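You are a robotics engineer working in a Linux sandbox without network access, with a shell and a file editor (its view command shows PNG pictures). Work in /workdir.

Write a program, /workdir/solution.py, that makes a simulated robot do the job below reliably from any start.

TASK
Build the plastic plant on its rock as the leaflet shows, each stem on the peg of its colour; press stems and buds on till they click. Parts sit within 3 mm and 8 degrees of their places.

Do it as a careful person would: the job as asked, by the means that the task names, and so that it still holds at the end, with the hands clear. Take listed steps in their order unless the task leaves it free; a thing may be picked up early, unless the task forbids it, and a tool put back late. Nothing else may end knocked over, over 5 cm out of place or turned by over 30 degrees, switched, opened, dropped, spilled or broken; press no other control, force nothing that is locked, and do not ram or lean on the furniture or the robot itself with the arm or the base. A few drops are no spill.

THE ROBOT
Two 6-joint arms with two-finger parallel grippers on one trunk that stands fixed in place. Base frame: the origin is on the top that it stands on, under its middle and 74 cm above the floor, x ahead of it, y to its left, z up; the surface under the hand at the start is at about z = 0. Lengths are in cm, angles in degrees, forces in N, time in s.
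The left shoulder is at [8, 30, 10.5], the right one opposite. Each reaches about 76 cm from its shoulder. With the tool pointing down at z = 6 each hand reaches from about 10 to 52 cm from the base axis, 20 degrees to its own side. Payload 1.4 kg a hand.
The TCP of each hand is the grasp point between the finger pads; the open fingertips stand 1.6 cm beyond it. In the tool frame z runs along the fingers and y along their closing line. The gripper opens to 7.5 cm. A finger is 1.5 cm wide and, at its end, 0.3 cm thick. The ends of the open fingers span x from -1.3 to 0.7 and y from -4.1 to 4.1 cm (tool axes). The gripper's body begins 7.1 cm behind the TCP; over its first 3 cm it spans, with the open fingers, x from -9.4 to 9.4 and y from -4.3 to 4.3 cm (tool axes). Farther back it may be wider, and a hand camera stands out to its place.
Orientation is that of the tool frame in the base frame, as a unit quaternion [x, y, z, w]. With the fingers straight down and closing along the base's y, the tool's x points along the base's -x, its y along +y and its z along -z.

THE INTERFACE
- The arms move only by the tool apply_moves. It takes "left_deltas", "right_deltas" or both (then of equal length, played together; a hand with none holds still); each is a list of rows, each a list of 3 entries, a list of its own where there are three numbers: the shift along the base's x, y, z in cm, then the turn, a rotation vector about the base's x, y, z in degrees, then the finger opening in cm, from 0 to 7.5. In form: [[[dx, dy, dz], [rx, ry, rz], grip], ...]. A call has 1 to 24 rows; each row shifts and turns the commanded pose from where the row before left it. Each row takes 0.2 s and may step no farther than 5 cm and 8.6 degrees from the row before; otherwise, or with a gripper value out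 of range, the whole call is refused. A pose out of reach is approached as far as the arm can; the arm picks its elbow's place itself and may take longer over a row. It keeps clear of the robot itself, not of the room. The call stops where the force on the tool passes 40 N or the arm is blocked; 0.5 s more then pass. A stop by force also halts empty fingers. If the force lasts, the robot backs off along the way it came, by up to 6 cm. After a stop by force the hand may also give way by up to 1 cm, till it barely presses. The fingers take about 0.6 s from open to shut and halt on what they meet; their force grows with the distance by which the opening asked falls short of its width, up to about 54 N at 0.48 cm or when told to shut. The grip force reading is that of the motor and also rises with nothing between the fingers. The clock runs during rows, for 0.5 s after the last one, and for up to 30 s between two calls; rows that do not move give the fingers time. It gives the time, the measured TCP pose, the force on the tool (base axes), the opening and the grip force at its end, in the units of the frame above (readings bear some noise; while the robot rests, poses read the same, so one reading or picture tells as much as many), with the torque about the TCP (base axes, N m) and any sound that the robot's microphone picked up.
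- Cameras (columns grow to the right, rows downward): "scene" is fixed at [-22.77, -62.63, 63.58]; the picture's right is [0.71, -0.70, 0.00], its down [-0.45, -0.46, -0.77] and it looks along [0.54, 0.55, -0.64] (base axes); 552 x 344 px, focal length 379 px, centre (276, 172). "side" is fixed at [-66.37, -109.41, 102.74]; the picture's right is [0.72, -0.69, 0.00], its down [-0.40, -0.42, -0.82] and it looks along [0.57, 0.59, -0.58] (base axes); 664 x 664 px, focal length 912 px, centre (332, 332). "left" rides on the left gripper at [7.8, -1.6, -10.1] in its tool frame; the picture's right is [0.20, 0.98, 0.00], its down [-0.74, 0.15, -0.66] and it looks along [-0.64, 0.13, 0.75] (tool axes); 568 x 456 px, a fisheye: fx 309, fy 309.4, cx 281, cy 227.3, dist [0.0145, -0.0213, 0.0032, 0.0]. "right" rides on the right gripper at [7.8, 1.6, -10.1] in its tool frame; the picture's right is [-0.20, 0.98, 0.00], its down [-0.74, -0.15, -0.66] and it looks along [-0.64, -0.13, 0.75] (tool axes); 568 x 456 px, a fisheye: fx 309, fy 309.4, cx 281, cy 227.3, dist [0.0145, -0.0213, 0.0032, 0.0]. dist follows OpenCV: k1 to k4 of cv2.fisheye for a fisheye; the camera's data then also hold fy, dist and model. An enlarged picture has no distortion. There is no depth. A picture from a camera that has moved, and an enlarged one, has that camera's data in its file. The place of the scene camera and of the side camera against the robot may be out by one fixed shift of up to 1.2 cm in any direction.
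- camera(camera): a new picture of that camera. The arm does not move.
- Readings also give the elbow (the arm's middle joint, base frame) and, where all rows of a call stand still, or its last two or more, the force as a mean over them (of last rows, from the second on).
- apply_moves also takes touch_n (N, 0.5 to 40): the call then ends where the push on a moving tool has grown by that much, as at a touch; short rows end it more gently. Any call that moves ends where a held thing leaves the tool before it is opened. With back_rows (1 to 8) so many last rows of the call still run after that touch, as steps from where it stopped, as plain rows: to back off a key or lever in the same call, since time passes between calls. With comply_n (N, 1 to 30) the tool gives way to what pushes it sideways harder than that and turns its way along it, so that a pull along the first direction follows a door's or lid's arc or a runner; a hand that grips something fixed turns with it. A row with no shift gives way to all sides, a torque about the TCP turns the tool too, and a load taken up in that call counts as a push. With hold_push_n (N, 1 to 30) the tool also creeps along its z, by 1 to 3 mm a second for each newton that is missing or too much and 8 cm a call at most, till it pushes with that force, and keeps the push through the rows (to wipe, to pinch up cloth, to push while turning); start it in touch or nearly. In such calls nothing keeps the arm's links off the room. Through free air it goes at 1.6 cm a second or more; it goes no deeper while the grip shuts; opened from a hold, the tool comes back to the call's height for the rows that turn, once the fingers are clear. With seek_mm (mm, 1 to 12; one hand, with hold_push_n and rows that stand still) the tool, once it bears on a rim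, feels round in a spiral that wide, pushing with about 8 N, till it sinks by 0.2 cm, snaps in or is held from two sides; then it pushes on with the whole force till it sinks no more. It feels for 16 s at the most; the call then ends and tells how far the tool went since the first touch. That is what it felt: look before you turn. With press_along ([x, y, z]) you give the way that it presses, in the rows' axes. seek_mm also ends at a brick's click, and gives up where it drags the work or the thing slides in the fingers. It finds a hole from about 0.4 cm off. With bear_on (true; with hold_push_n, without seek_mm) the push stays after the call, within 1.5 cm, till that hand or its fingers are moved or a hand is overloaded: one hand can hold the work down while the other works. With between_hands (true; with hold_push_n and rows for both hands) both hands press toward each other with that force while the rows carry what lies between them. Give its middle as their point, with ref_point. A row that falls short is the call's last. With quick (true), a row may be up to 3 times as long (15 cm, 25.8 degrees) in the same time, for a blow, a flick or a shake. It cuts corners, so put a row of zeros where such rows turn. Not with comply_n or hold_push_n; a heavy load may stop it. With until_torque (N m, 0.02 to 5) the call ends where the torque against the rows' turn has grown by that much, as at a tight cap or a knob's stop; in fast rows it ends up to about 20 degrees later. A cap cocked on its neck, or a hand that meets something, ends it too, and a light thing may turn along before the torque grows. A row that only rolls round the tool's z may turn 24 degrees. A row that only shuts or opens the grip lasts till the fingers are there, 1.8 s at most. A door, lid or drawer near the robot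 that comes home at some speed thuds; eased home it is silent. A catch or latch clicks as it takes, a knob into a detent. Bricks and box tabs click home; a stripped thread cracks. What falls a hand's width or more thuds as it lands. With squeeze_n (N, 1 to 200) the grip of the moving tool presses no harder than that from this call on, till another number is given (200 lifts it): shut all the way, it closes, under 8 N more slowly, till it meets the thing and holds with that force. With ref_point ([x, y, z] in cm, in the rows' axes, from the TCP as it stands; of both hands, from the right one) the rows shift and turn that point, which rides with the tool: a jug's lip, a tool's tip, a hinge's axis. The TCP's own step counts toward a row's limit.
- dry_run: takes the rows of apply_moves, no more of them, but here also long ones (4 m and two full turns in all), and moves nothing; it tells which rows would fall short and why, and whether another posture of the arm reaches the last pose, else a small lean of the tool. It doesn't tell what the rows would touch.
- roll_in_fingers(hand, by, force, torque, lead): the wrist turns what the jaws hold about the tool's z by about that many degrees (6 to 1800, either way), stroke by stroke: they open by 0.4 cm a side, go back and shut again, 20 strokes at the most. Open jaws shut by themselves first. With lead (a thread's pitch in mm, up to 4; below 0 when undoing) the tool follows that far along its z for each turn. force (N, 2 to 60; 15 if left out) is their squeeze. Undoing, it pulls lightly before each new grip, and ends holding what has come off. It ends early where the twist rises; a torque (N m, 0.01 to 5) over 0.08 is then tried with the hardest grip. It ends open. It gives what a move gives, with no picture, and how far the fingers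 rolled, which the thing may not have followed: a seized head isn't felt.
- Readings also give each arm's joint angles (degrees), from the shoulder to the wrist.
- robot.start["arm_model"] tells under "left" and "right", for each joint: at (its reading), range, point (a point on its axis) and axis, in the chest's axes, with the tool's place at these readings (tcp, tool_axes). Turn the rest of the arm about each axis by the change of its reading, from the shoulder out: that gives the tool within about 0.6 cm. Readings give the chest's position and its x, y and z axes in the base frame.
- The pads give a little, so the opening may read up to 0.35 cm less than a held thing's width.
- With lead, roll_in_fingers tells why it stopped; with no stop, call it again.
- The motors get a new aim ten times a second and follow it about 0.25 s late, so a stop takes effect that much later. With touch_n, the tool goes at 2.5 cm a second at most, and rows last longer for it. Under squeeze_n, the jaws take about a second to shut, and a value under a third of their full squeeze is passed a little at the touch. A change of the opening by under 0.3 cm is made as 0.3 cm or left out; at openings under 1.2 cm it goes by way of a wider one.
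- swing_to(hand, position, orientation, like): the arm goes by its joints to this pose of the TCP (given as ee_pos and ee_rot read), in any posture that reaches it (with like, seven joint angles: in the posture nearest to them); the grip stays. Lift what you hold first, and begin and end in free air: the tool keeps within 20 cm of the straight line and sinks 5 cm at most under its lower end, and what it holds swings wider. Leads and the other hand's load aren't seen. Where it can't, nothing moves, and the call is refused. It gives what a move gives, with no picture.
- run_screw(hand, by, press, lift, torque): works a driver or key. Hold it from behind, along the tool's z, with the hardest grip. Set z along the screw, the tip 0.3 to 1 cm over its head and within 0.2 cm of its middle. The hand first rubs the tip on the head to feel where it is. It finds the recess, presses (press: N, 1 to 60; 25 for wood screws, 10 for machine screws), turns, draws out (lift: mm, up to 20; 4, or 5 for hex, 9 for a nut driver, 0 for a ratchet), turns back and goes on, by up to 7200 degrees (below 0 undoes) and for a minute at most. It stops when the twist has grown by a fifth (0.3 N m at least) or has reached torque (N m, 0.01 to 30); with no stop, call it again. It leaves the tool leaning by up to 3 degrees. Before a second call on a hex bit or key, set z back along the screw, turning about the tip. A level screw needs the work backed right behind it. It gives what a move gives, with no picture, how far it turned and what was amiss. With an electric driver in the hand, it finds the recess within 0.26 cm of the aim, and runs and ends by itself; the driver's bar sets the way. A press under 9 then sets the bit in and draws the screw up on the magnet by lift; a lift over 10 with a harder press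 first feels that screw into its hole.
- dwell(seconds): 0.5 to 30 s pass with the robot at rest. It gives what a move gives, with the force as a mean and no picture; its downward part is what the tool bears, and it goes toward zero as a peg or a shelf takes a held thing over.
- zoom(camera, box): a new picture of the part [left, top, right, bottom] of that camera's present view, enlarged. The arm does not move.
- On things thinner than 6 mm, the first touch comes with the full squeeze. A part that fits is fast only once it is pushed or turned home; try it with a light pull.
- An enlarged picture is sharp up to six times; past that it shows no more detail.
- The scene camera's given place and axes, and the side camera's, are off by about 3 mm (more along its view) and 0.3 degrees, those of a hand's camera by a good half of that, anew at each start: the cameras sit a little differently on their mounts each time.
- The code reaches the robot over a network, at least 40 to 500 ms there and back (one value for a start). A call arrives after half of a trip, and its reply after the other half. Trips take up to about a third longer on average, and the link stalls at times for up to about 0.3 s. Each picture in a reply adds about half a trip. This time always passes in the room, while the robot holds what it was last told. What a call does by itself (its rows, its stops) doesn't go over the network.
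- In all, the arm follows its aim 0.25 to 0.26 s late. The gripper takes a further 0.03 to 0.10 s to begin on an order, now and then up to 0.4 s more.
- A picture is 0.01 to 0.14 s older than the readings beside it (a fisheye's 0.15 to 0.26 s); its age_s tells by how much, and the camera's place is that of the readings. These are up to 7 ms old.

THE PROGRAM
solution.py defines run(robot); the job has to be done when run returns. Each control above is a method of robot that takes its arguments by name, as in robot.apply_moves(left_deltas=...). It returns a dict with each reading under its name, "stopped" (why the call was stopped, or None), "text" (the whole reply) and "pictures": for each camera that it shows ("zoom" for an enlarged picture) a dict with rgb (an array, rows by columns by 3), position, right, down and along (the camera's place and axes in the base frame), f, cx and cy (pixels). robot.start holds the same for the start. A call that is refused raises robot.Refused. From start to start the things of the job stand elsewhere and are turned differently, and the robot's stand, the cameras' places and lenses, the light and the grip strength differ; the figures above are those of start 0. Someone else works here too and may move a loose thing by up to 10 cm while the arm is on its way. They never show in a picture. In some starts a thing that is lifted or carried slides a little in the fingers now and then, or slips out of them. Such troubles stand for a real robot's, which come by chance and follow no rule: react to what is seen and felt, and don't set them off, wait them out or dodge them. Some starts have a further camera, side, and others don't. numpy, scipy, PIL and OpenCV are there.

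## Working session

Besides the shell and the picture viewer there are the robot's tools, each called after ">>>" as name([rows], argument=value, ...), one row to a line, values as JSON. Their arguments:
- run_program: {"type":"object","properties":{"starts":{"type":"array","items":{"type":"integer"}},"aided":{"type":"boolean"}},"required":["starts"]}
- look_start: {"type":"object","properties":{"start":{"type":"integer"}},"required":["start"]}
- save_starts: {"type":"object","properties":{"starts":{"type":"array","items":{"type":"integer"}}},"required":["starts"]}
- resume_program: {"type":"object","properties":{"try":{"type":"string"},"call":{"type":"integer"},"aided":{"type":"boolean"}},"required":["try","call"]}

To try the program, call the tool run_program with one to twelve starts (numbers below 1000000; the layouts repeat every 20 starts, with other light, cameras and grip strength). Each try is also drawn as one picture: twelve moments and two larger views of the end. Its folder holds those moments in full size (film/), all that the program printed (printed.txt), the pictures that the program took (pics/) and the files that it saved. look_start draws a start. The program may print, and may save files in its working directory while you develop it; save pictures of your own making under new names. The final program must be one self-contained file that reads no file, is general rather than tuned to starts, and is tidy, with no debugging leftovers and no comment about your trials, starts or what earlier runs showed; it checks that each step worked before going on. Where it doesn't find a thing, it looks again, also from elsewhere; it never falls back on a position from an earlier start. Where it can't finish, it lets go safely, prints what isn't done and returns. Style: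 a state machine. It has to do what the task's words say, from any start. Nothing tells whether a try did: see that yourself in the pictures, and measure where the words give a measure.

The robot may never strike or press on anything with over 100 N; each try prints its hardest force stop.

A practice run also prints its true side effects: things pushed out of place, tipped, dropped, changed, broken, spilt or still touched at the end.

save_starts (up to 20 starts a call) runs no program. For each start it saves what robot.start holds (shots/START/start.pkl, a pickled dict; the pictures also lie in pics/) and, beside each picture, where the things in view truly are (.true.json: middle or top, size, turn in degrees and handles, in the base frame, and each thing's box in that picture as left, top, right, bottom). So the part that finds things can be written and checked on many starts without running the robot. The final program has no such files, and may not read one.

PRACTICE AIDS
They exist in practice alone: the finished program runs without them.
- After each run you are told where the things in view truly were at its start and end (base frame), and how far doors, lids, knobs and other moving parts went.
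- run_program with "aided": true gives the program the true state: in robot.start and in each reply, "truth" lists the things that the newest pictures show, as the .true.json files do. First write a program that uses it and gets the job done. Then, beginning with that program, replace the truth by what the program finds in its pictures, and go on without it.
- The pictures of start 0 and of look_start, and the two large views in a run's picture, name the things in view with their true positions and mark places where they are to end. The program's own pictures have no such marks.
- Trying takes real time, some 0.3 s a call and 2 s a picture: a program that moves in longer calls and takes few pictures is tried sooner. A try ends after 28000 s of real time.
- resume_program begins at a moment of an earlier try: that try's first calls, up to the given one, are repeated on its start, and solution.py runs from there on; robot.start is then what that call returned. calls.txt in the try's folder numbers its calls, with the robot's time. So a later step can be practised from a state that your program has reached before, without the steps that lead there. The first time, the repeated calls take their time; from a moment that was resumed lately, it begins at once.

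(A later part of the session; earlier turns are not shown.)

```bash
cd /workdir; cat src/d_plan.py
```

```text
# --------------------------------------------------------------------------------------------
# What stands where, and ways between it

FIXED_POSTS = [(0, 0, 6, 70), (6, 30, 4.5, 13), (6, -30, 4.5, 13)]  # trunk and arm bases
CLUTTER_HEIGHT = 8.0   # of whatever stands beside the work
LEAFLET_SLOPE = 0.45
PARKED = (0, 20, 22, 30)
TRAVEL_GAP, WORK_GAP = 2.0, 0.7
ARM_GAP = 2.0          # kept between the arms, beyond those
FINGER_GAP = 0.7       # kept between the hands where both hold one part
HOVER = 1.5
# From the most careful to the boldest: how far beside the work a low hand may go, the room kept
# for a part that sits askew in the fingers, how far the hand may reach in among leaves and rock.
LEEWAYS = [(6.5, 0.5, 0), (6.5, 0, 0), (20, 0.5, 0), (20, 0, 0), (20, 0, 1.2)]


@dataclass(eq=False)
class Part:
    kind: Kind
    pose: Pose

    @property
    def middle(self):
        return self.pose.along(self.kind.height / 2)

    @property
    def standing(self):
        return self.pose.tilt < (90 if self.kind.form == "ring" else 45)

    @property
    def upturned(self):
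        return self.kind.form == "ring" and not self.standing

    @property
    def awkward(self):
        """A fallen ring or stem is taken where it is widest, and has to go to the other hand."""
        return not self.standing and self.kind.form != "bud"

    @property
    def grip_width(self):
        return 2 * self.kind.radius if self.awkward else self.kind.grip_width

    @property
    def opening(self):
        return max(2.6, self.grip_width + 1.3)

    def spin_to(self, pose):
        """The least turn about the upright that sets its leaves as in this pose; 0 for round parts."""
        period = self.kind.period
        return wrap(bearing(pose.R[:, 0]) - bearing(self.pose.R[:, 0]), period) if period else 0.0

    def posts(self, brush):
        """Upright cylinders (x, y, radius, top) that enclose the part, but for its leaves' ends."""
        lean, radius = norm(self.pose.axis[:2]), self.kind.radius
        ends = np.linspace(self.kind.height, 0, int(self.kind.height * lean) + 2)
        posts = [(x, y, radius, z + radius * lean) for x, y, z in map(self.pose.along, ends)]
        if brush and self.kind.form == "ring":
            return [(x, y, r, z) for post in posts for x, y, _, top in [post]
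                    for r, z in ((1.0, top), (radius - brush / 2, top - brush))]
        return posts


class Scene:
    """What is known of the table."""

    def __init__(self):
        self.loose = []
        self.vacant = []    # flat places that rings were taken from
        self.rock = None    # at the middle peg's foot, x toward the white peg
        self.built = {stem: [] for stem in PLANT}
        self.threaded = None  # a part that is on its stem or peg, but not yet known to be home
        self.bounds = None  # of the work: its back, right and left
        self.verge, _, self.brush = LEEWAYS[0]

    def enclose(self):
        """Widens the bounds of the work to hold the rock and all loose parts."""
        places = np.array([self.rock @ [x, 0, 0] for x in (-9, 9)] + [part.middle for part in self.loose])
        back, right, left = self.bounds or (0, np.inf, -np.inf)
        self.bounds = (max(back, places[:, 0].max() + 3.5), min(right, places[:, 1].min()),
                       max(left, places[:, 1].max()))

    def free_places(self):
        """Flat places to put a part down: where rings lay, and in front of the rock."""
        return self.vacant + [np.array([self.rock.p[0] - 15, y, 0.0]) for y in (-9, 0, 9)]

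    def seat(self, stem, level):
        """Where the part belongs that has so many parts under it."""
        return self.rock @ Pose([PEG_PLACES[stem], 0, HUB_HEIGHT * level], turn(2, STAGGER * (level - 1)))

    def spike(self, stem):
        """The tip that the next part goes on, and the shape that shows under it."""
        level = len(self.built[stem])
        length = STEM_LENGTH[stem] - HUB_HEIGHT * level if level else PEG_HEIGHT
        shape = Shape(rod_piece(0, length)) if level else PEG
        return self.seat(stem, level).shifted(UP * length), shape.placed(Pose(-UP * length))

    def fitted(self, stems=PLANT):
        return [Part(kind, self.seat(stem, level))
                for stem in stems for level, kind in enumerate(self.built[stem])]

    def posts(self, but=None):
        """Upright cylinders round everything but one loose part or one stem of the plant."""
        parts = self.loose + [self.threaded] * (self.threaded is not None and but not in PLANT)
        parts = [part for part in parts if part is not but]
        parts += self.fitted([stem for stem in PLANT if stem != but])
        posts = FIXED_POSTS + [post for part in parts for post in part.posts(self.brush)]
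        if self.rock:
            posts += [(*(self.rock @ [x, 0, 0])[:2], 4.5 - self.brush, ROCK_TOP - self.brush / 2)
                      for x in (-7, -3.5, 0, 3.5, 7)]
        return np.array(posts, float)

    def gaps(self, points, posts):
        """How far each point is from the posts, the leaflet and whatever is beside the work."""
        x, y, z = points.T
        across = np.hypot(x[:, None] - posts[:, 0], y[:, None] - posts[:, 1]) - posts[:, 2]
        gaps = np.maximum(across, z[:, None] - posts[:, 3]).min(1)
        if self.bounds is None:
            return np.minimum(gaps, np.maximum(z - max(STEM_LENGTH.values()) - 1, 24 - x))
        back, right, left = self.bounds
        beside = np.maximum(np.minimum(y - right, left - y) + self.verge, z - CLUTTER_HEIGHT)
        return np.minimum.reduce([gaps, beside, back + LEAFLET_SLOPE * z - x, z + 0.3])


def block(low, high, step):
    """Points on the faces of a box."""
    grid = np.stack(np.meshgrid(*[np.linspace(a, b, int((b - a) / step) + 2)
                                  for a, b in zip(low, high)]), -1).reshape(-1, 3)
    return grid[((grid == low) | (grid == high)).any(1)]


def backward(tool):
    """The level direction in which the fingers come off an upright rod."""
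    return unit(np.cross(UP, tool.R[:, 1]))


def fingers(width):
    """The fingers in the tool's frame."""
    tip = [(0.72, 1.62, 0.32), (-0.58, 1.62, 0.32), (-4.5, -2.8, 1.3), (0.72, -2.8, 1.3)]
    root = tip[2:] + [(-9.4, -5.3, 2.5), (-9.4, -6.0, 2.5), (0.72, -6.0, 2.5)]
    return Shape(*[np.array([[x, side * (width / 2 + thickness * face), z]
                             for x, z, thickness in outline for face in (0, 1)])
                   for side in (1, -1) for outline in (tip, root)])


FINGERTIPS = np.array([[0.72, 0, 1.62], [-0.58, 0, 1.62]])


def palm(width):
    half = max(4.6, width / 2 + 3.2)
    return np.array([-9.9, -half, -10]), np.array([1.5, half, -6])


@lru_cache
def hand_spheres(sign, width):
    """Spheres (x, y, z, radius) in the tool's frame that stand for the hand."""
    edges = [np.linspace(piece[i], piece[i - 2], 6) for piece in fingers(width).pieces
             for i in range(len(piece))]
    camera = block([6.3, 1.6 * sign - 2, -13], [9.6, 1.6 * sign + 2, -8.3], 2.0)
    groups = ((np.concatenate(edges), 0.0), (block(*palm(width), 2.0), 0.6), (camera, 0.6),
              (np.linspace([6, 0, -12], [0, 0, -14], 4), 1.5),
              (np.linspace([-4.4, 0, -12], [-4.4, 0, -20], 3), 4.0))
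    return np.concatenate([np.c_[points, np.full(len(points), radius)] for points, radius in groups])


def holding(part, R, height, depth):
    """The tool's pose that has the part's axis, at this height, so far beyond the TCP."""
    return Pose(part.pose.along(height) - R @ [0.05, 0, depth], R)


@dataclass
class Plan:
    arm: Arm
    part: Part
    tool: Pose            # the grasp
    cost: float = 0.0
    spot: Pose = None     # where the part is first put down, if it cannot go straight to its stem
    passed: bool = False  # whether it first goes to the other hand

    @property
    def load(self):
        return Part(self.part.kind, self.tool.inverse() @ self.part.pose)

    @property
    def ready(self):
        """The tool's pose drawn back beyond the part's top."""
        pose = self.part.pose
        return self.tool.shifted(pose.axis * (5 + pose.axis @ (pose.along(self.part.kind.height) - self.tool.p)))

    def follow(self, pose):
        """Moves the grasp along to where the part is now seen."""
        before, self.part.pose = self.part.pose, pose
        matrix = swing(before.axis, pose.axis)
        if self.part.upturned:
            spin = wrap(bearing(pose.R.T @ matrix @ before.R[:, 0]), self.part.kind.period)
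            matrix = rotation(-spin * pose.axis) @ matrix
        self.tool = self.tool.turned(matrix, before.p).shifted(pose.p - before.p)


class Planner:
    """Checks postures against the scene and finds routes. A load is a Part in the tool's frame."""

    def __init__(self, rig, scene):
        self.rig, self.scene = rig, scene
        self.spare = 0.0  # room that a plan keeps for a part that sits askew in the fingers
        self.failed = []  # grasps that came to nothing

    @staticmethod
    def body(arm, q, width, load=None):
        """Centres and radii of spheres for the hand, its load and the links; and the hand's count."""
        tool, places, _ = arm.chain(q)
        hand = hand_spheres(arm.sign, round(width))
        points, radii = hand[:, :3], hand[:, 3]
        if load:
            corners = load.kind.shape.corners
            corners = load.pose @ np.r_[corners[::len(corners) // 40], np.linspace(0 * UP, load.kind.height * UP, 8)]
            points, radii = np.r_[points, corners], np.r_[radii, np.zeros(len(corners))]
        links = np.concatenate([np.linspace(places[i + 1], places[i], 6, endpoint=False) for i in (1, 2, 3)])
        return np.r_[tool @ points, np.delete(links, [4, 5], 0)], np.r_[radii, np.full(16, 4.0)], len(hand)

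    def gauge(self, arm, width, load=None, but=None, other=None):
        """A function that tells how much room the arm has at given joint angles.

        other: the other arm's (joint angles, finger opening, load), if not as it is now.
        """
        second = self.rig.other(arm)
        centres, sizes, _ = self.body(second, *(other or (second.joints, second.width, second.load)))
        tree, posts = cKDTree(centres), self.scene.posts(but)

        def room(q):
            points, radii, count = self.body(arm, q, width, load)
            distance, nearest = tree.query(points, distance_upper_bound=14)
            apart = distance - np.r_[sizes, 0][nearest] - ARM_GAP
            upper_arm = np.linspace(*arm.chain(q)[1][1:3], 10)
            own = norm(points[:count, None] - upper_arm, axis=-1).min() - 4.5
            return min((np.minimum(self.scene.gaps(points, posts), apart) - radii).min(), own)
        return room

    def route(self, arm, goal, narrow=0.0):
        """Joint angles to pass on a clear way to the goal, or None.

        So far from its ends (narrow) the way may stay as tight as it is there.
        """
        room = self.gauge(arm, max(arm.opening, arm.width if arm.load else 0), arm.load)
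        nodes = [arm.joints, goal]
        ends = [(arm.forward(q).p, min(room(q), TRAVEL_GAP) - 0.4) for q in nodes]
        for q in nodes[:2]:
            nodes += [arm.raised(q, height) for height in (4, 9, 16)]
            nodes += [arm.posture(q[0], *place) for place in (PARKED[1:], (30, 30, 50))]
            nodes += [arm.solve(arm.forward(q).shifted(backward(arm.forward(q)) * 7 + UP * 3))]
        nodes = [q for i, q in enumerate(nodes) 
                 if i < 2 or (q is not None and (q > JOINT_LIMITS[:, 0] + 3).all())]
        places = [arm.forward(q).p for q in nodes]

        def length(i, j):
            return norm(places[i] - places[j]) + 0.15 * abs(nodes[i] - nodes[j]).sum() + 2

        def clear(i, j):
            for q in np.linspace(nodes[i], nodes[j], int(length(i, j) / 1.5) + 2):
                p = arm.forward(q).p
                if room(q) < min(TRAVEL_GAP, *(gap + 0.15 * max(0, norm(p - end) - narrow)
                                               for end, gap in ends)):
                    return False
            return True

        queue, reached = [(0.0, 0.0, [0])], set()
        while queue:
            _, cost, path = heapq.heappop(queue)
            if path[-1] in reached or (len(path) > 1 and not clear(*path[-2:])):
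                continue
            if path[-1] == 1:
                return [nodes[i] for i in path[1:]]
            reached.add(path[-1])
            for i in set(range(len(nodes))) - reached:
                further = cost + length(path[-1], i)
                heapq.heappush(queue, (further + (i != 1) * length(i, 1), further, path + [i]))
        return None

    def go(self, arm, goal):
        path = None if goal is None else self.route(arm, goal) or self.route(arm, goal, 14.0)
        if path is None:
            raise NoWay("there is no clear way for the %s arm" % arm.side)
        self.rig.move(arm, path)
        self.rig.settle(arm)
        if abs(arm.joints - goal).max() > 1.5:
            self.rig.move(arm, [goal])

    def park(self, arm):
        goal = arm.posture(*PARKED)
        if abs(goal - arm.joints).max() > 5:
            self.go(arm, goal)

    def parked(self, arm):
        return arm.posture(*PARKED), 7.5

    def fits(self, arm, tool, width, load=None, but=None, spare=0.0):
        """Joint angles for a pose that is in reach and clear while the other arm is parked."""
        q, other = arm.solve(tool, 3 + 12 * spare), self.parked(self.rig.other(arm))
        if q is not None and self.gauge(arm, width, load, but, other)(q) > WORK_GAP + spare:
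            return q
        return None

    def stand_off(self, arm, tool, width):
        """Joint angles from which a straight way leads to a grasp, clear of the part."""
        room = self.gauge(arm, width, other=self.parked(self.rig.other(arm)))
        for distance, height in ((0, 3.5), (0, 5), (3, 3.5), (6, 2.5), (8, 2.5), (3, 9)):
            q = arm.solve(tool.shifted(backward(tool) * distance + UP * height))
            if q is not None and room(q) > 1.0:
                return q
        return None

    def placings(self, arm, load, stem, liking=0.0):
        """(turn from the arm's own plane, tool pose) that put the load's mouth on the stem's tip."""
        tip, period = self.scene.spike(stem)[0], load.kind.period or 12.0
        tool = tip @ load.pose.inverse()
        askew = wrap(bearing(tool.R[:, 1]) - 90 - bearing(tip.p - arm.base))
        turns = sorted(wrap(askew, period) + period * np.arange(-3, 4), key=lambda a: abs(a - liking))
        return [(angle, tool.turned(turn(2, angle - askew), tip.p)) for angle in turns]

    def placing(self, arm, load, stem, askew=45.0, spare=0.0, variant=0):
        """Joint angles to hover over the stem's tip with and those for the watching arm, or None.

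        Each variant favours other lines of sight.
        """
        width = load.kind.grip_width
        for angle, tool in self.placings(arm, load, stem, (0, 0, 20, -20)[variant % 4]):
            q = self.fits(arm, tool.shifted(UP * HOVER), width, load, stem, spare) if abs(angle) < askew else None
            lens = Lens(arm.picture, tool.shifted(UP * HOVER) @ arm.mount)
            if (q is not None and arm.solve(tool.shifted(UP * (HOVER + 1.5)), 1 + 12 * spare) is not None
                    and lens.shows(lens.project(tool @ load.pose.p - UP), 20 * spare)
                    and self.fits(arm, tool.shifted(-UP * 1.2), width + 1.5, but=stem, spare=min(spare, 0)) is not None):
                watch = self.watch(self.rig.other(arm), stem, q, load, spare, variant)
                if watch is not None:
                    return q, watch
        return None

    def watch(self, eye, stem, carrier_q, load, spare, variant):
        """Joint angles from which the free hand's camera sees the stem's tip across the other's view."""
        carrier, tip = self.rig.other(eye), self.scene.spike(stem)[0].p
        rooms = [self.gauge(eye, 7.5, other=(carrier.raised(carrier_q, height), load.kind.opening, load))
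                 for height in (0, 5, 10)]
        posts = self.scene.posts(stem)
        facing = bearing(carrier.forward(carrier_q).R[:, 1]) - 90
        slopes = (30, 26, 34, 22) if load.kind.period else (15, 20, 10, 26)  # leaves glare when seen flat
        liking = (0, 30, -30)[variant % 3]
        options = [((rank + variant) % 4 + abs(distance - 24) / 3 + abs(aside - liking) / 15, slope, distance, aside)
                   for (rank, slope), distance, aside in product(enumerate(slopes), (24, 27, 30, 33), range(-45, 46, 15))]
        for _, slope, distance, aside in sorted(options):
            yaw = bearing(tip - eye.base) + aside
            camera = tip - turn(2, yaw) @ turn(1, slope) @ [distance, 0, 0]
            R = leaning(yaw, 74 - slope)
            q = eye.solve(Pose(camera - R @ eye.mount.p, R))
            if (q is None or camera[2] < 9.5 or abs(abs(wrap(yaw - facing)) - 90) > 38 - 10 * spare
                    or any(room(q) < TRAVEL_GAP + spare for room in rooms)):
                continue
            sight = np.linspace(camera, tip, 25)[:-2]
            if (self.scene.gaps(sight, posts).min() > 0.8
                    and self.beside(sight, carrier, carrier_q, load.kind.opening) > 0.7 + spare / 2):
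                return q
        return None

    def beside(self, sight, arm, q, width, load=None):
        """How far an arm stays from the points of a line of sight."""
        centres, radii, _ = self.body(arm, q, width, load)
        return (norm(sight[:, None] - centres, axis=-1) - radii).min()

    def hinders(self, arm, watch, stem):
        """Whether the arm, where it is, keeps the other one from its post or from seeing the tip."""
        eye = self.rig.other(arm)
        sight = np.linspace(eye.forward(watch) @ eye.mount.p, self.scene.spike(stem)[0].p, 25)
        return (self.gauge(eye, 7.5)(watch) < TRAVEL_GAP + 1 or self.route(eye, watch) is None
                or self.beside(sight, arm, arm.joints, arm.width, arm.load) < 3.0)

    @staticmethod
    def ways(part, radial):
        """Ways to take a part from the bearing radial: (cost, the tool's orientation,
        the point on the part's axis that the fingers meet, how far beyond the TCP it is)."""
        kind, pose = part.kind, part.pose
        onto = swing(UP, pose.axis)
        if part.standing:
            return [(abs(pitch - 22) / 5 + abs(aside) / 40, onto @ leaning(radial + aside, pitch),
                     kind.grip_height, kind.grip_depth)
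                    for pitch in (22, 30, 38, 12, 0, -15, -25, -32) + (50, 58) * bool(kind.period and pose.p[2] > 3)
                    for aside in range(-108, 109, 6)]
        if part.upturned:
            onto = swing(-UP, pose.axis)
            headings = bearing(onto.T @ pose.R[:, 0]) + 90 + np.arange(kind.period / 2, 360, kind.period)
            return [(abs(pitch - 12) / 10 + abs(wrap(heading - radial)) / 40,
                     onto @ leaning(heading, pitch), LEAF_TIPS, 1.1)
                    for pitch in (10, 20, 30, 38, 44, 0, -15, -28) for heading in {*headings % 360, *(headings + 180) % 360}]
        height, best = (kind.grip_height, 42) if kind.form == "bud" else (HUB_HEIGHT / 2, 88)
        return [(abs(abs(pitch) - best) / 20 + 2 * (pitch < 0),
                 onto @ leaning(bearing(pose.axis) + 180 * (pitch < 0), pitch), height, 1.2)
                for pitch in (42, 50, 58, 68, 78, 88, 100, 115, 130, -65, -85, -100, -115)]

    def grasps(self, part):
        """Plans to take a part, the handiest first."""
        floor = max(0.0, (part.pose @ part.kind.shape.corners)[:, 2].min())
        plans = []
        for arm in self.rig.arms:
            way = (part.pose.p - arm.base)[:2]
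            for cost, R, height, depth in self.ways(part, bearing(way)):
                tool = holding(part, R, height, depth)
                tool = tool.shifted(UP * max(0, floor + 0.45 - (tool @ FINGERTIPS)[:, 2].min()))
                if arm.solve(tool) is not None:
                    failures = sum(norm(tool.p - old.p) < 2 and np.trace(R.T @ old.R) > 2.9 for old in self.failed)
                    plans.append(Plan(arm, part, tool, cost + abs(norm(way) - 32) / 10 + 5 * failures))
        return sorted(plans, key=lambda plan: plan.cost)

    def can_take(self, arm, part, tool):
        return (self.fits(arm, tool, part.opening, but=part) is not None
                and arm.solve(tool.shifted(UP * 3)) is not None
                and self.stand_off(arm, tool, part.opening) is not None)

    def permitted(self, plan):
        """Whether the robot itself allows a grasp, and a little more."""
        arm = plan.arm
        q = arm.solve(plan.tool)
        return self.rig.permits(arm, [arm.posture(q[0], *PARKED[1:]), self.stand_off(arm, plan.tool, plan.part.opening),
                                      arm.raised(q, -0.5) + np.eye(6)[WRIST_PITCH]])

    def takes(self, part):
        """Those of the grasps that are clear."""
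        return (plan for plan in self.grasps(part)
                if self.can_take(plan.arm, part, plan.tool) and self.permitted(plan))

    def direct(self, parts, stem):
        """The best plan that takes one of these parts straight to the stem, or None."""
        def cost(plan):
            askew = abs(self.placings(plan.arm, plan.load, stem)[0][0]) if plan.part.kind.period else 0
            return plan.cost + askew / 15 + norm((self.scene.spike(stem)[0].p - plan.arm.base)[:2]) / 10

        for plan in sorted((plan for part in parts if not part.awkward for plan in self.grasps(part)), key=cost):
            if (self.can_take(plan.arm, plan.part, plan.tool)
                    and self.placing(plan.arm, plan.load, stem, 25.0, self.spare) and self.permitted(plan)):
                return plan
        return None

    def set_downs(self, arm, part, load):
        """Poses in which the arm can put a part down, standing or lying as before, the nearest first."""
        kind, posts = part.kind, self.scene.posts(part)
        axis = UP if part.standing else -UP if part.upturned else unit(part.pose.axis * [1, 1, 0])
        level = part.pose.turned(swing(part.pose.axis, axis), part.middle)
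        foot = np.r_[part.middle[:2], (level @ kind.shape.corners)[:, 2].min()]
        places = sorted(self.scene.free_places(), key=lambda place: norm(place - foot)) + [foot]
        for place, angle in product(places, (0, 30, -30, 60, -60, 90, -90, 120, -120, 150, -150)):
            pose = level.turned(turn(2, angle), part.middle).shifted(place - foot)
            spine = np.linspace(pose.p, pose.along(kind.height), 8)
            room = self.scene.gaps(np.c_[spine[:, :2], np.full(8, 1.4)], posts).min()
            if room > min(kind.radius + 0.7, 1.5) and self.can_take(arm, part, pose @ load.pose.inverse()):
                yield pose

    def by_table(self, parts, stem):
        """A plan that first puts one of these parts where it can be taken properly, or None."""
        for part in (part for part in parts if not part.awkward):
            for plan in islice(self.takes(part), 3):
                for plan.spot in self.set_downs(plan.arm, part, plan.load):
                    if self.direct([Part(part.kind, plan.spot)], stem):
                        return plan
        return None

    def by_hands(self, parts, stem):
        """A plan that passes one of these parts to the other hand; or None."""
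        for part in (part for part in parts if part.awkward):
            for plan in islice(self.takes(part), 8):
                if self.offer(plan.arm, plan.load, part.grip_width) is not None:
                    plan.passed = True
                    return plan
        return None

    def offer(self, giver, load, width):
        """Joint angles at which a hand holds its load out, top first, so that the other can take it; or None."""
        place, toward = np.array([36.0, -5.0 * giver.sign, 28.0]), np.array([-0.3, giver.sign, 1.0])
        tools = [Pose(place, leaning(bearing(place - giver.base) + aside, pitch) @ turn(2, roll))
                 for aside in (0, 30, -30) for pitch in range(30, 121, 15) for roll in range(-90, 91, 30)]
        best, most = None, 2
        for tool in sorted(tools, key=lambda tool: angle_between((tool @ load.pose).axis, toward))[:25]:
            q = self.fits(giver, tool, width, load, spare=0.5)
            count = 0 if q is None else len(self.receptions(giver, q, width, Part(load.kind, tool @ load.pose)))
            if count > most:
                best, most = q, count
        return best

    def receptions(self, giver, q, width, part):
        """Plans for the other hand to take a part out of the giver's fingers, the handiest first."""
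        taker, kind, onto = self.rig.other(giver), part.kind, swing(UP, part.pose.axis)
        room = self.gauge(taker, kind.opening, other=(q, width))
        height = kind.grip_height if kind.period else max(kind.grip_height, 5.6)
        plans = []
        for pitch, heading in product((22, 30), range(0, 360, 12)):
            plan = Plan(taker, part, holding(part, onto @ leaning(heading, pitch), height, kind.grip_depth))
            grasp, ready = taker.solve(plan.tool, 10.0), taker.solve(plan.ready, 6.0)
            if grasp is not None and ready is not None and room(grasp) > FINGER_GAP - ARM_GAP and room(ready) > 0:
                plan.cost = pitch + abs(grasp[WRIST_ROLL]) / 5 - 10 * min(room(grasp), 0)
                plans.append(plan)
        return sorted(plans, key=lambda plan: plan.cost)

    def plan(self, parts, stem):
        for self.scene.verge, self.spare, self.scene.brush in LEEWAYS:
            plan = self.direct(parts, stem) or self.by_table(parts, stem) or self.by_hands(parts, stem)
            if plan:
                return plan
        raise NoWay("no hand can take the part")

    def regrip(self, part, spin):
        """A plan to take hold of a part that sits on its stem and to turn it by so much; or None."""
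        self.scene.verge, self.spare, self.scene.brush = LEEWAYS[0]
        return next((plan for plan in self.takes(part)
                     if self.can_take(plan.arm, part, plan.tool.turned(turn(2, spin), part.pose.p))), None)

    def slide(self, arm, stem, most):
        """How far, up to most, the hand can take a ring down its stem."""
        room = self.gauge(arm, arm.load.kind.opening, but=stem)
        depth = 0.0
        for trial in np.linspace(0, max(0, most), 6)[1:]:
            q = arm.solve(arm.tool.shifted(-UP * trial))
            if q is None or room(q) < 1.2:
                break
            depth = trial
        return depth
```

```bash
cd /workdir; cat src/e_find.py
```

```text
# --------------------------------------------------------------------------------------------
# Finding things

CELL = 0.25
SIGHT = 40.0  # how far from the camera's foot point parts are looked for
GROUND = np.stack(np.meshgrid(np.arange(5, 58, CELL), np.arange(-64, 64, CELL), [0.0]), -1)[:, :, 0]
LOOKOUTS = [(45, 24, 22, 20), (0, 24, 22, 20), (-20, 16, 13, -6), (-45, 24, 22, 20), (45, 16, 13, -6),
            (85, 24, 22, 20), (20, 30, 28, 35), (60, 28, 20, 45), (-75, 16, 13, -6)]


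def overhead(view, colour, height):
    """Map of the table: how much the picture shows this colour at this height over each cell."""
    return sample(view.tint(colour) * (view.covered == 0), view.project(GROUND + UP * height))


def cell_of(place):
    return np.round((place - GROUND[0, 0])[:2] / CELL).astype(int)[::-1]


def peaks(score, least, count, apart):
    """The cells where a map is highest, at least so far apart."""
    score, found = score.astype(np.float32), []
    while len(found) < count and score.max() > least:
        column, row = cv2.minMaxLoc(score)[3]
        found.append(GROUND[row, column])
        cv2.circle(score, (column, row), int(apart / CELL), 0, -1)
    return found


def patches(view, colour, radius, height):
    """Map of lone patches of about this radius."""
    tint = overhead(view, colour, height)
    _, labels, stats, _ = cv2.connectedComponentsWithStats(np.uint8(tint > 0.2))
    tint *= (stats[:, cv2.CC_STAT_AREA] * CELL ** 2 < 6 * radius ** 2 + 12)[labels]
    return blur(tint, 0.5 * radius / CELL) - blur(tint, 1.5 * radius / CELL)


def bars(view, colour, axis):
    """Map of the sockets of stems that point along this axis: thin bars with a thick end."""
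    def bar(points, half):
        across = unit(np.cross(points - view.pose.p, axis)) * half
        middle = sample(view.log, view.project(points))
        left, right = (middle - sample(view.log, view.project(points + s * across)) for s in (1, -1))
        if colour == "white":
            left, right = np.maximum(left, 0), np.maximum(right, 0)
        return ramp(np.sqrt(np.maximum(0, (left * right).sum(-1))), 0.04, 0.22)

    score, sockets = cv2.erode(overhead(view, colour, 1.1), np.ones((3, 3))), GROUND + 1.1 * UP
    for measure in (lambda points: bar(points, 1.2),
                    lambda points: np.mean([bar(points + axis * d, 0.55) for d in np.linspace(1.9, 6.2, 7)], 0)):
        seen = score > 0.25
        if seen.any():
            score[seen] *= measure(sockets[seen])
    return score


def hints(view, kind, fallen):
    """What a wide picture suggests of parts of this kind, near the camera and in plain view:
    a list of likely poses for each. fallen: whether to look for lying stems too."""
    if kind.form == "stem":
        axes = [UP] + [turn(2, yaw)[:, 0] for yaw in range(0, 360, 6) if fallen]
        maps = np.array([bars(view, kind.colour, axis) for axis in axes])
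        found = [(place, axes[maps[(slice(None), *cell_of(place))].argmax()])
                 for place in peaks(maps.max(0), 0.3, 3, 2.5)]
        guesses = [[Pose(place + 1.1 * UP - 0.7 * axis, swing(UP, axis))] for place, axis in found]
    else:
        guesses = [resting(kind, place) for place in
                   peaks(patches(view, kind.colour, kind.radius, 1.3), 0.1, 6, 1.6 * kind.radius + 0.5)]
    bulk = lathe((0.8 * kind.radius, 0.1), (0.8 * kind.radius, min(kind.height, 4.6)), sides=8)
    return [poses for poses in guesses if norm((poses[0].p - view.pose.p)[:2]) < SIGHT
            and view.bares(poses[0] @ bulk) > 0.8]


def rock_hints(view):
    """Poses of the rock that a wide picture suggests: a brown disc between a white and a black."""
    light = sample(view.log.mean(-1), view.project(GROUND + UP * ROCK_TOP))
    contrast = blur(light, 0.6 / CELL) - blur(light, 2.0 / CELL)
    maps = {stem: cv2.dilate(blur(overhead(view, stem, ROCK_TOP), 0.5 / CELL) * ramp(contrast, 0, full),
                             np.ones((5, 5))) for stem, full in (("white", 0.15), ("black", -0.3))}
    found = []
    for middle in peaks(patches(view, "brown", 1.35, ROCK_TOP), 0.12, 4, 3):
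        rocks = [Pose(middle + UP * ROCK_TOP, turn(2, yaw)) for yaw in range(0, 360, 3)]
        scores = 1.0
        for stem, tint in maps.items():
            places = np.array([rock @ [PEG_PLACES[stem], 0, 0] for rock in rocks])
            scores = scores * sample(tint, (places - GROUND[0, 0])[:, :2] / CELL)
        found.append((scores.max(), rocks[scores.argmax()]))
    return [rock for score, rock in sorted(found, key=lambda entry: -entry[0]) if score > 0.12]


def resting(kind, place):
    """The ways in which a part may rest on the table with its middle over a place."""
    upright = Pose(place + UP * TRAY_FLOOR)
    if kind.form == "ring":
        upturned = Pose(upright.along(kind.height), turn(0, 180))
        return spun(upright, kind.period, 6.0) + spun(upturned, kind.period, 6.0)
    if kind.form == "stem":
        return [upright]
    lying = [Pose(place + [-1.6, 0, TRAY_FLOOR + height], turn(1, tilt)) for height, tilt in ((0.65, 82), (1.4, 104))]
    return [upright] + [pose.turned(turn(2, yaw), place) for pose in lying for yaw in range(0, 360, 15)]


def settled(pose):
    """The pose set upright or upside down, if it nearly is."""
    return pose if 9 < pose.tilt < 171 else pose.turned(swing(pose.axis, UP * np.sign(pose.axis[2])))


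@dataclass(eq=False)
class Sighting:
    """A thing as a hand's camera saw it; its place follows the arm's calibration."""
    kind: Kind
    arm: Arm
    motors: np.ndarray
    local: Pose  # in the tool's frame

    @property
    def distance(self):
        return norm(self.local.p - self.arm.mount.p)

    def grounded(self):
        """The pose slid along the line of sight onto its floor, and by how much that raised it."""
        tool = self.arm.forward(self.motors + self.arm.offsets)
        pose = tool @ self.local
        floor = ROCK_TOP if self.kind.form == "disc" else TRAY_FLOOR
        rise = floor - (pose @ self.kind.shape.corners)[:, 2].min()
        sight = pose.p - tool @ self.arm.mount.p
        return pose.shifted(sight * rise / sight[2]), rise

    @property
    def pose(self):
        return self.grounded()[0]


def calibrate(arms, sightings):
    """Fits the joints' zero offsets so that rings lie flat and all sightings of a thing agree."""
    places = {s: s.pose.p for s in sightings}
    pairs = [(a, b) for a, b in combinations(sightings, 2) if a.kind is b.kind
             and (a.kind.form == "disc" or norm(places[a] - places[b]) < 3)]
    flat = [s for s in sightings if s.kind.period and s.pose.tilt < 12]
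    drifts = [arm.jacobian(arm.posture(0, 30, 6, 10))[:3] for arm in arms]

    def misfit(offsets):
        for arm, own in zip(arms, offsets.reshape(2, 6)):
            arm.offsets = own.copy()
        seen = {s: s.grounded() for s in sightings}
        errors = [[0.0], *(np.r_[np.degrees(seen[s][0].axis[:2]) / 1.0, seen[s][1] / 0.7] for s in flat),
                  *((seen[a][0].p - seen[b][0].p)[:2] / 0.5 for a, b in pairs)]
        errors = np.concatenate(errors)
        return np.r_[errors / (1 + errors ** 2 / 4) ** 0.25, offsets / 2.5,
                     np.concatenate([drift @ arm.offsets for drift, arm in zip(drifts, arms)]) / 0.35]

    misfit(least_squares(misfit, np.concatenate([arm.offsets for arm in arms]), ftol=1e-3).x)


class Finder:
    """Looks for the parts and the rock with the hands' cameras."""

    def __init__(self, rig, scene, planner):
        self.rig, self.scene, self.planner = rig, scene, planner
        self.sightings = []
        self.calibrated = False

    def look(self, arm, point=None, radius=None):
        """A picture with the hand's own fingers and body marked as hiding what is behind them."""
        view = self.rig.look(arm, point, radius)
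        view.cover(fingers(arm.width), arm.tool)
        view.cover(Shape(block(*palm(arm.width), 3.0)), arm.tool)
        return view

    def inspect(self, arm, kind, guesses, reach):
        """The best fit of a loose part near the guesses, from an enlarged picture."""
        aslant = kind.form == "stem" and guesses[0].tilt > 5
        height = kind.height / 2 if aslant else min(kind.height / 2, 2.5)
        view = self.look(arm, guesses[0].along(height), max(kind.radius, height) + reach)
        if kind.form == "stem":
            guesses = tipped(guesses[0], 12, 2) if aslant else rocked(view, guesses[0], 9)
        found = match(view, kind.shape, kind.colour, guesses, reach, (1.0, 5.0 if kind.period else 2.0))
        if kind.period and 0.35 < found.quality < 0.8:
            guesses = [pose for lean in tipped(found.pose, 28, 14) for pose in spun(lean, 16, 8.0)]
            again = match(view, kind.shape, kind.colour, guesses, 1.0, (1.0, 6.0))
            found = max(found, again, key=lambda m: m.quality)
        return found

    def inspect_load(self, arm):
        """Measures how the part sits in the fingers."""
        kind, guess = arm.load.kind, arm.tool @ arm.load.pose
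        view = self.look(arm, guess.along(min(kind.height / 2, 1.5)), max(kind.radius, 2.2) + 1.2)
        found = match(view, kind.shape, kind.colour, spun(guess, 8) if kind.period else rocked(view, guess, 8),
                      1.0, (0.4, 2.0))
        if found.quality < 0.72:
            swung = [guess.turned(rotation(arm.tool.R[:, 1] * angle), arm.tool.along(0.8))
                     for angle in range(-30, 31, 10)]
            guesses = [pose for start in swung
                       for pose in (spun(start, kind.period, 8.0) if kind.period else rocked(view, start, 12, 4.0))]
            again = match(view, kind.shape, kind.colour, guesses, 2.0, (0.7, 5.0), tries=5)
            found = again if again.quality > found.quality + 0.05 else found
        note("load %.2f" % found.quality, found.pose.p - guess.p, "turn %.0f" % norm(rotation_vector(found.pose.R @ guess.R.T)), arm.width)
        if found.quality < 0.55:
            raise Trouble("the part is not seen in the fingers")
        arm.load.pose = arm.tool.inverse() @ found.pose

    def inspect_threaded(self, arm, part, span):
        """The pose of a part on its stem, spun by no more than about half the span; or None."""
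        kind = part.kind
        view = self.look(arm, part.pose.along(1.0), max(kind.radius, 2.0) + 1.5)
        guesses = spun(part.pose, span) if kind.period else rocked(view, part.pose, 6)
        found = match(view, kind.shape, kind.colour, guesses, 1.5, tries=5)
        note("check %.2f" % found.quality, found.pose.p - part.pose.p, "spin %.0f" % part.spin_to(found.pose))
        return settled(found.pose) if found.quality > 0.44 and abs(part.spin_to(found.pose)) < span / 2 + 4 else None

    def overlook(self, part, first):
        """The pose of a part on its stem as the first arm, or else the other, sees it; or None."""
        twin = any(below.kind is part.kind and norm(below.pose.p - part.pose.p) < 2 for below in self.scene.fitted())
        for arm in (first, self.rig.other(first)):
            try:
                self.planner.park(self.rig.other(arm))
                self.planner.go(arm, arm.overlooking(part.pose.p))
            except NoWay:
                continue
            pose = self.inspect_threaded(arm, part, STAGGER + 3 if twin else part.kind.period)
            if pose:
                return pose
        return None

    @staticmethod
    def sighting(arm, kind, pose):
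        return Sighting(kind, arm, arm.motors.copy(), arm.tool.inverse() @ pose)

    def inspect_rock(self, arm, guess):
        """Notes the rock's three discs, if they are there."""
        view = self.look(arm, guess.p, 10.0)
        fits = {stem: match(view, DISCS[stem].shape, stem, [guess @ Pose([x, 0, 0])], 2.0, (1.0, 2.0))
                for stem, x in PEG_PLACES.items()}
        discs = [self.sighting(arm, DISCS[stem], fit.pose) for stem, fit in fits.items()]
        rock = self.rock_from(discs)
        sound = all(fits[stem].quality > 0.45 and norm(rock @ [PEG_PLACES[stem], 0, 0] - disc.pose.p) < 1.0
                    for stem, disc in zip(fits, discs))
        self.sightings += discs * sound
        return sound

    @staticmethod
    def rock_from(sightings):
        places = {stem: [s.pose.p for s in sightings if s.kind is disc] for stem, disc in DISCS.items()}
        if not places["white"]:
            return None
        places = {stem: np.mean(seen, 0) for stem, seen in places.items()}
        return Pose(np.mean(list(places.values()), 0), turn(2, bearing(places["white"] - places["black"])))

    def parts(self):
        """The loose parts, each as it was seen from nearest by."""
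        parts = []
        for seen in sorted(self.sightings, key=lambda s: s.distance):
            part = Part(seen.kind, settled(seen.pose))
            if seen.kind.form != "disc" and all(
                    other.kind is not part.kind or norm(other.middle - part.middle) > 3 for other in parts):
                parts.append(part)
        return parts

    def missing(self, wanted):
        return Counter(wanted) - Counter(part.kind for part in self.parts())

    def untried(self, arm, form, least):
        """Whether calibration still lacks sightings of this form by this arm."""
        return not self.calibrated and sum(s.arm is arm and s.kind.form == form for s in self.sightings) < least

    def scan(self, arm, wanted):
        """Notes what the arm sees of the rock and of the wanted kinds from where it is."""
        view = self.look(arm)
        if not self.scene.fitted():
            any(self.inspect_rock(arm, guess) for guess in rock_hints(view)[:2])
        rock = self.rock_from(self.sightings) or self.scene.rock
        for x in PEG_PLACES.values() if rock else ():
            view.cover(Shape(lathe((2.2, 0), (2.2, 1))), rock @ Pose([x, 0, 0]))
        for part in self.scene.fitted():
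            view.cover(Shape(part.kind.shape.corners), part.pose)
        for kind in sorted(set(wanted), key=lambda kind: (kind.form == "bud", kind.form, kind.colour)):
            for guesses in hints(view, kind, self.calibrated and kind in self.missing(wanted)):
                known = any(norm((part.middle - guesses[0].p)[:2]) < (3.0 if part.kind is kind else 1.5)
                            for part in self.parts())
                if (kind in self.missing(wanted) and not known) or (kind.period and self.untried(arm, "ring", 4)):
                    self.keep(arm, kind, self.inspect(arm, kind, guesses, 1.8))

    def keep(self, arm, kind, found):
        """Keeps a good fit of something that rests on the table and is not on the plant."""
        seen = self.sighting(arm, kind, found.pose)
        fitted = any(norm((part.pose.p - found.pose.p)[:2]) < 2 for part in self.scene.fitted())
        if found.quality > (0.68 if kind.period else 0.8) and abs(seen.grounded()[1]) < 5 and not fitted:
            self.sightings.append(seen)

    def lookouts(self):
        """The arms and postures to look from: round the table, and once at the rock."""
        for lookout in LOOKOUTS:
            for arm in self.rig.arms:
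                yield arm, arm.posture(*lookout)
            for arm in self.rig.arms:
                rock = self.rock_from(self.sightings)
                if rock and self.untried(arm, "disc", 6):
                    yield arm, arm.overlooking(rock.p)

    def survey(self, wanted):
        """Looks round till the rock and all wanted parts are found, or all lookouts are used."""
        self.sightings = []
        for arm, posture in self.lookouts():
            try:
                self.planner.park(self.rig.other(arm))
                self.planner.go(arm, posture)
            except NoWay:
                continue
            self.scan(arm, wanted)
            if not self.calibrated:
                calibrate(self.rig.arms, self.sightings)
            self.scene.rock = self.rock_from(self.sightings) or self.scene.rock
            if self.scene.rock and not self.missing(wanted) and not any(
                    self.untried(arm, "disc", 3) or self.untried(arm, "ring", 2) for arm in self.rig.arms):
                break
        self.calibrated = self.scene.rock is not None
        self.scene.loose = self.parts()
```

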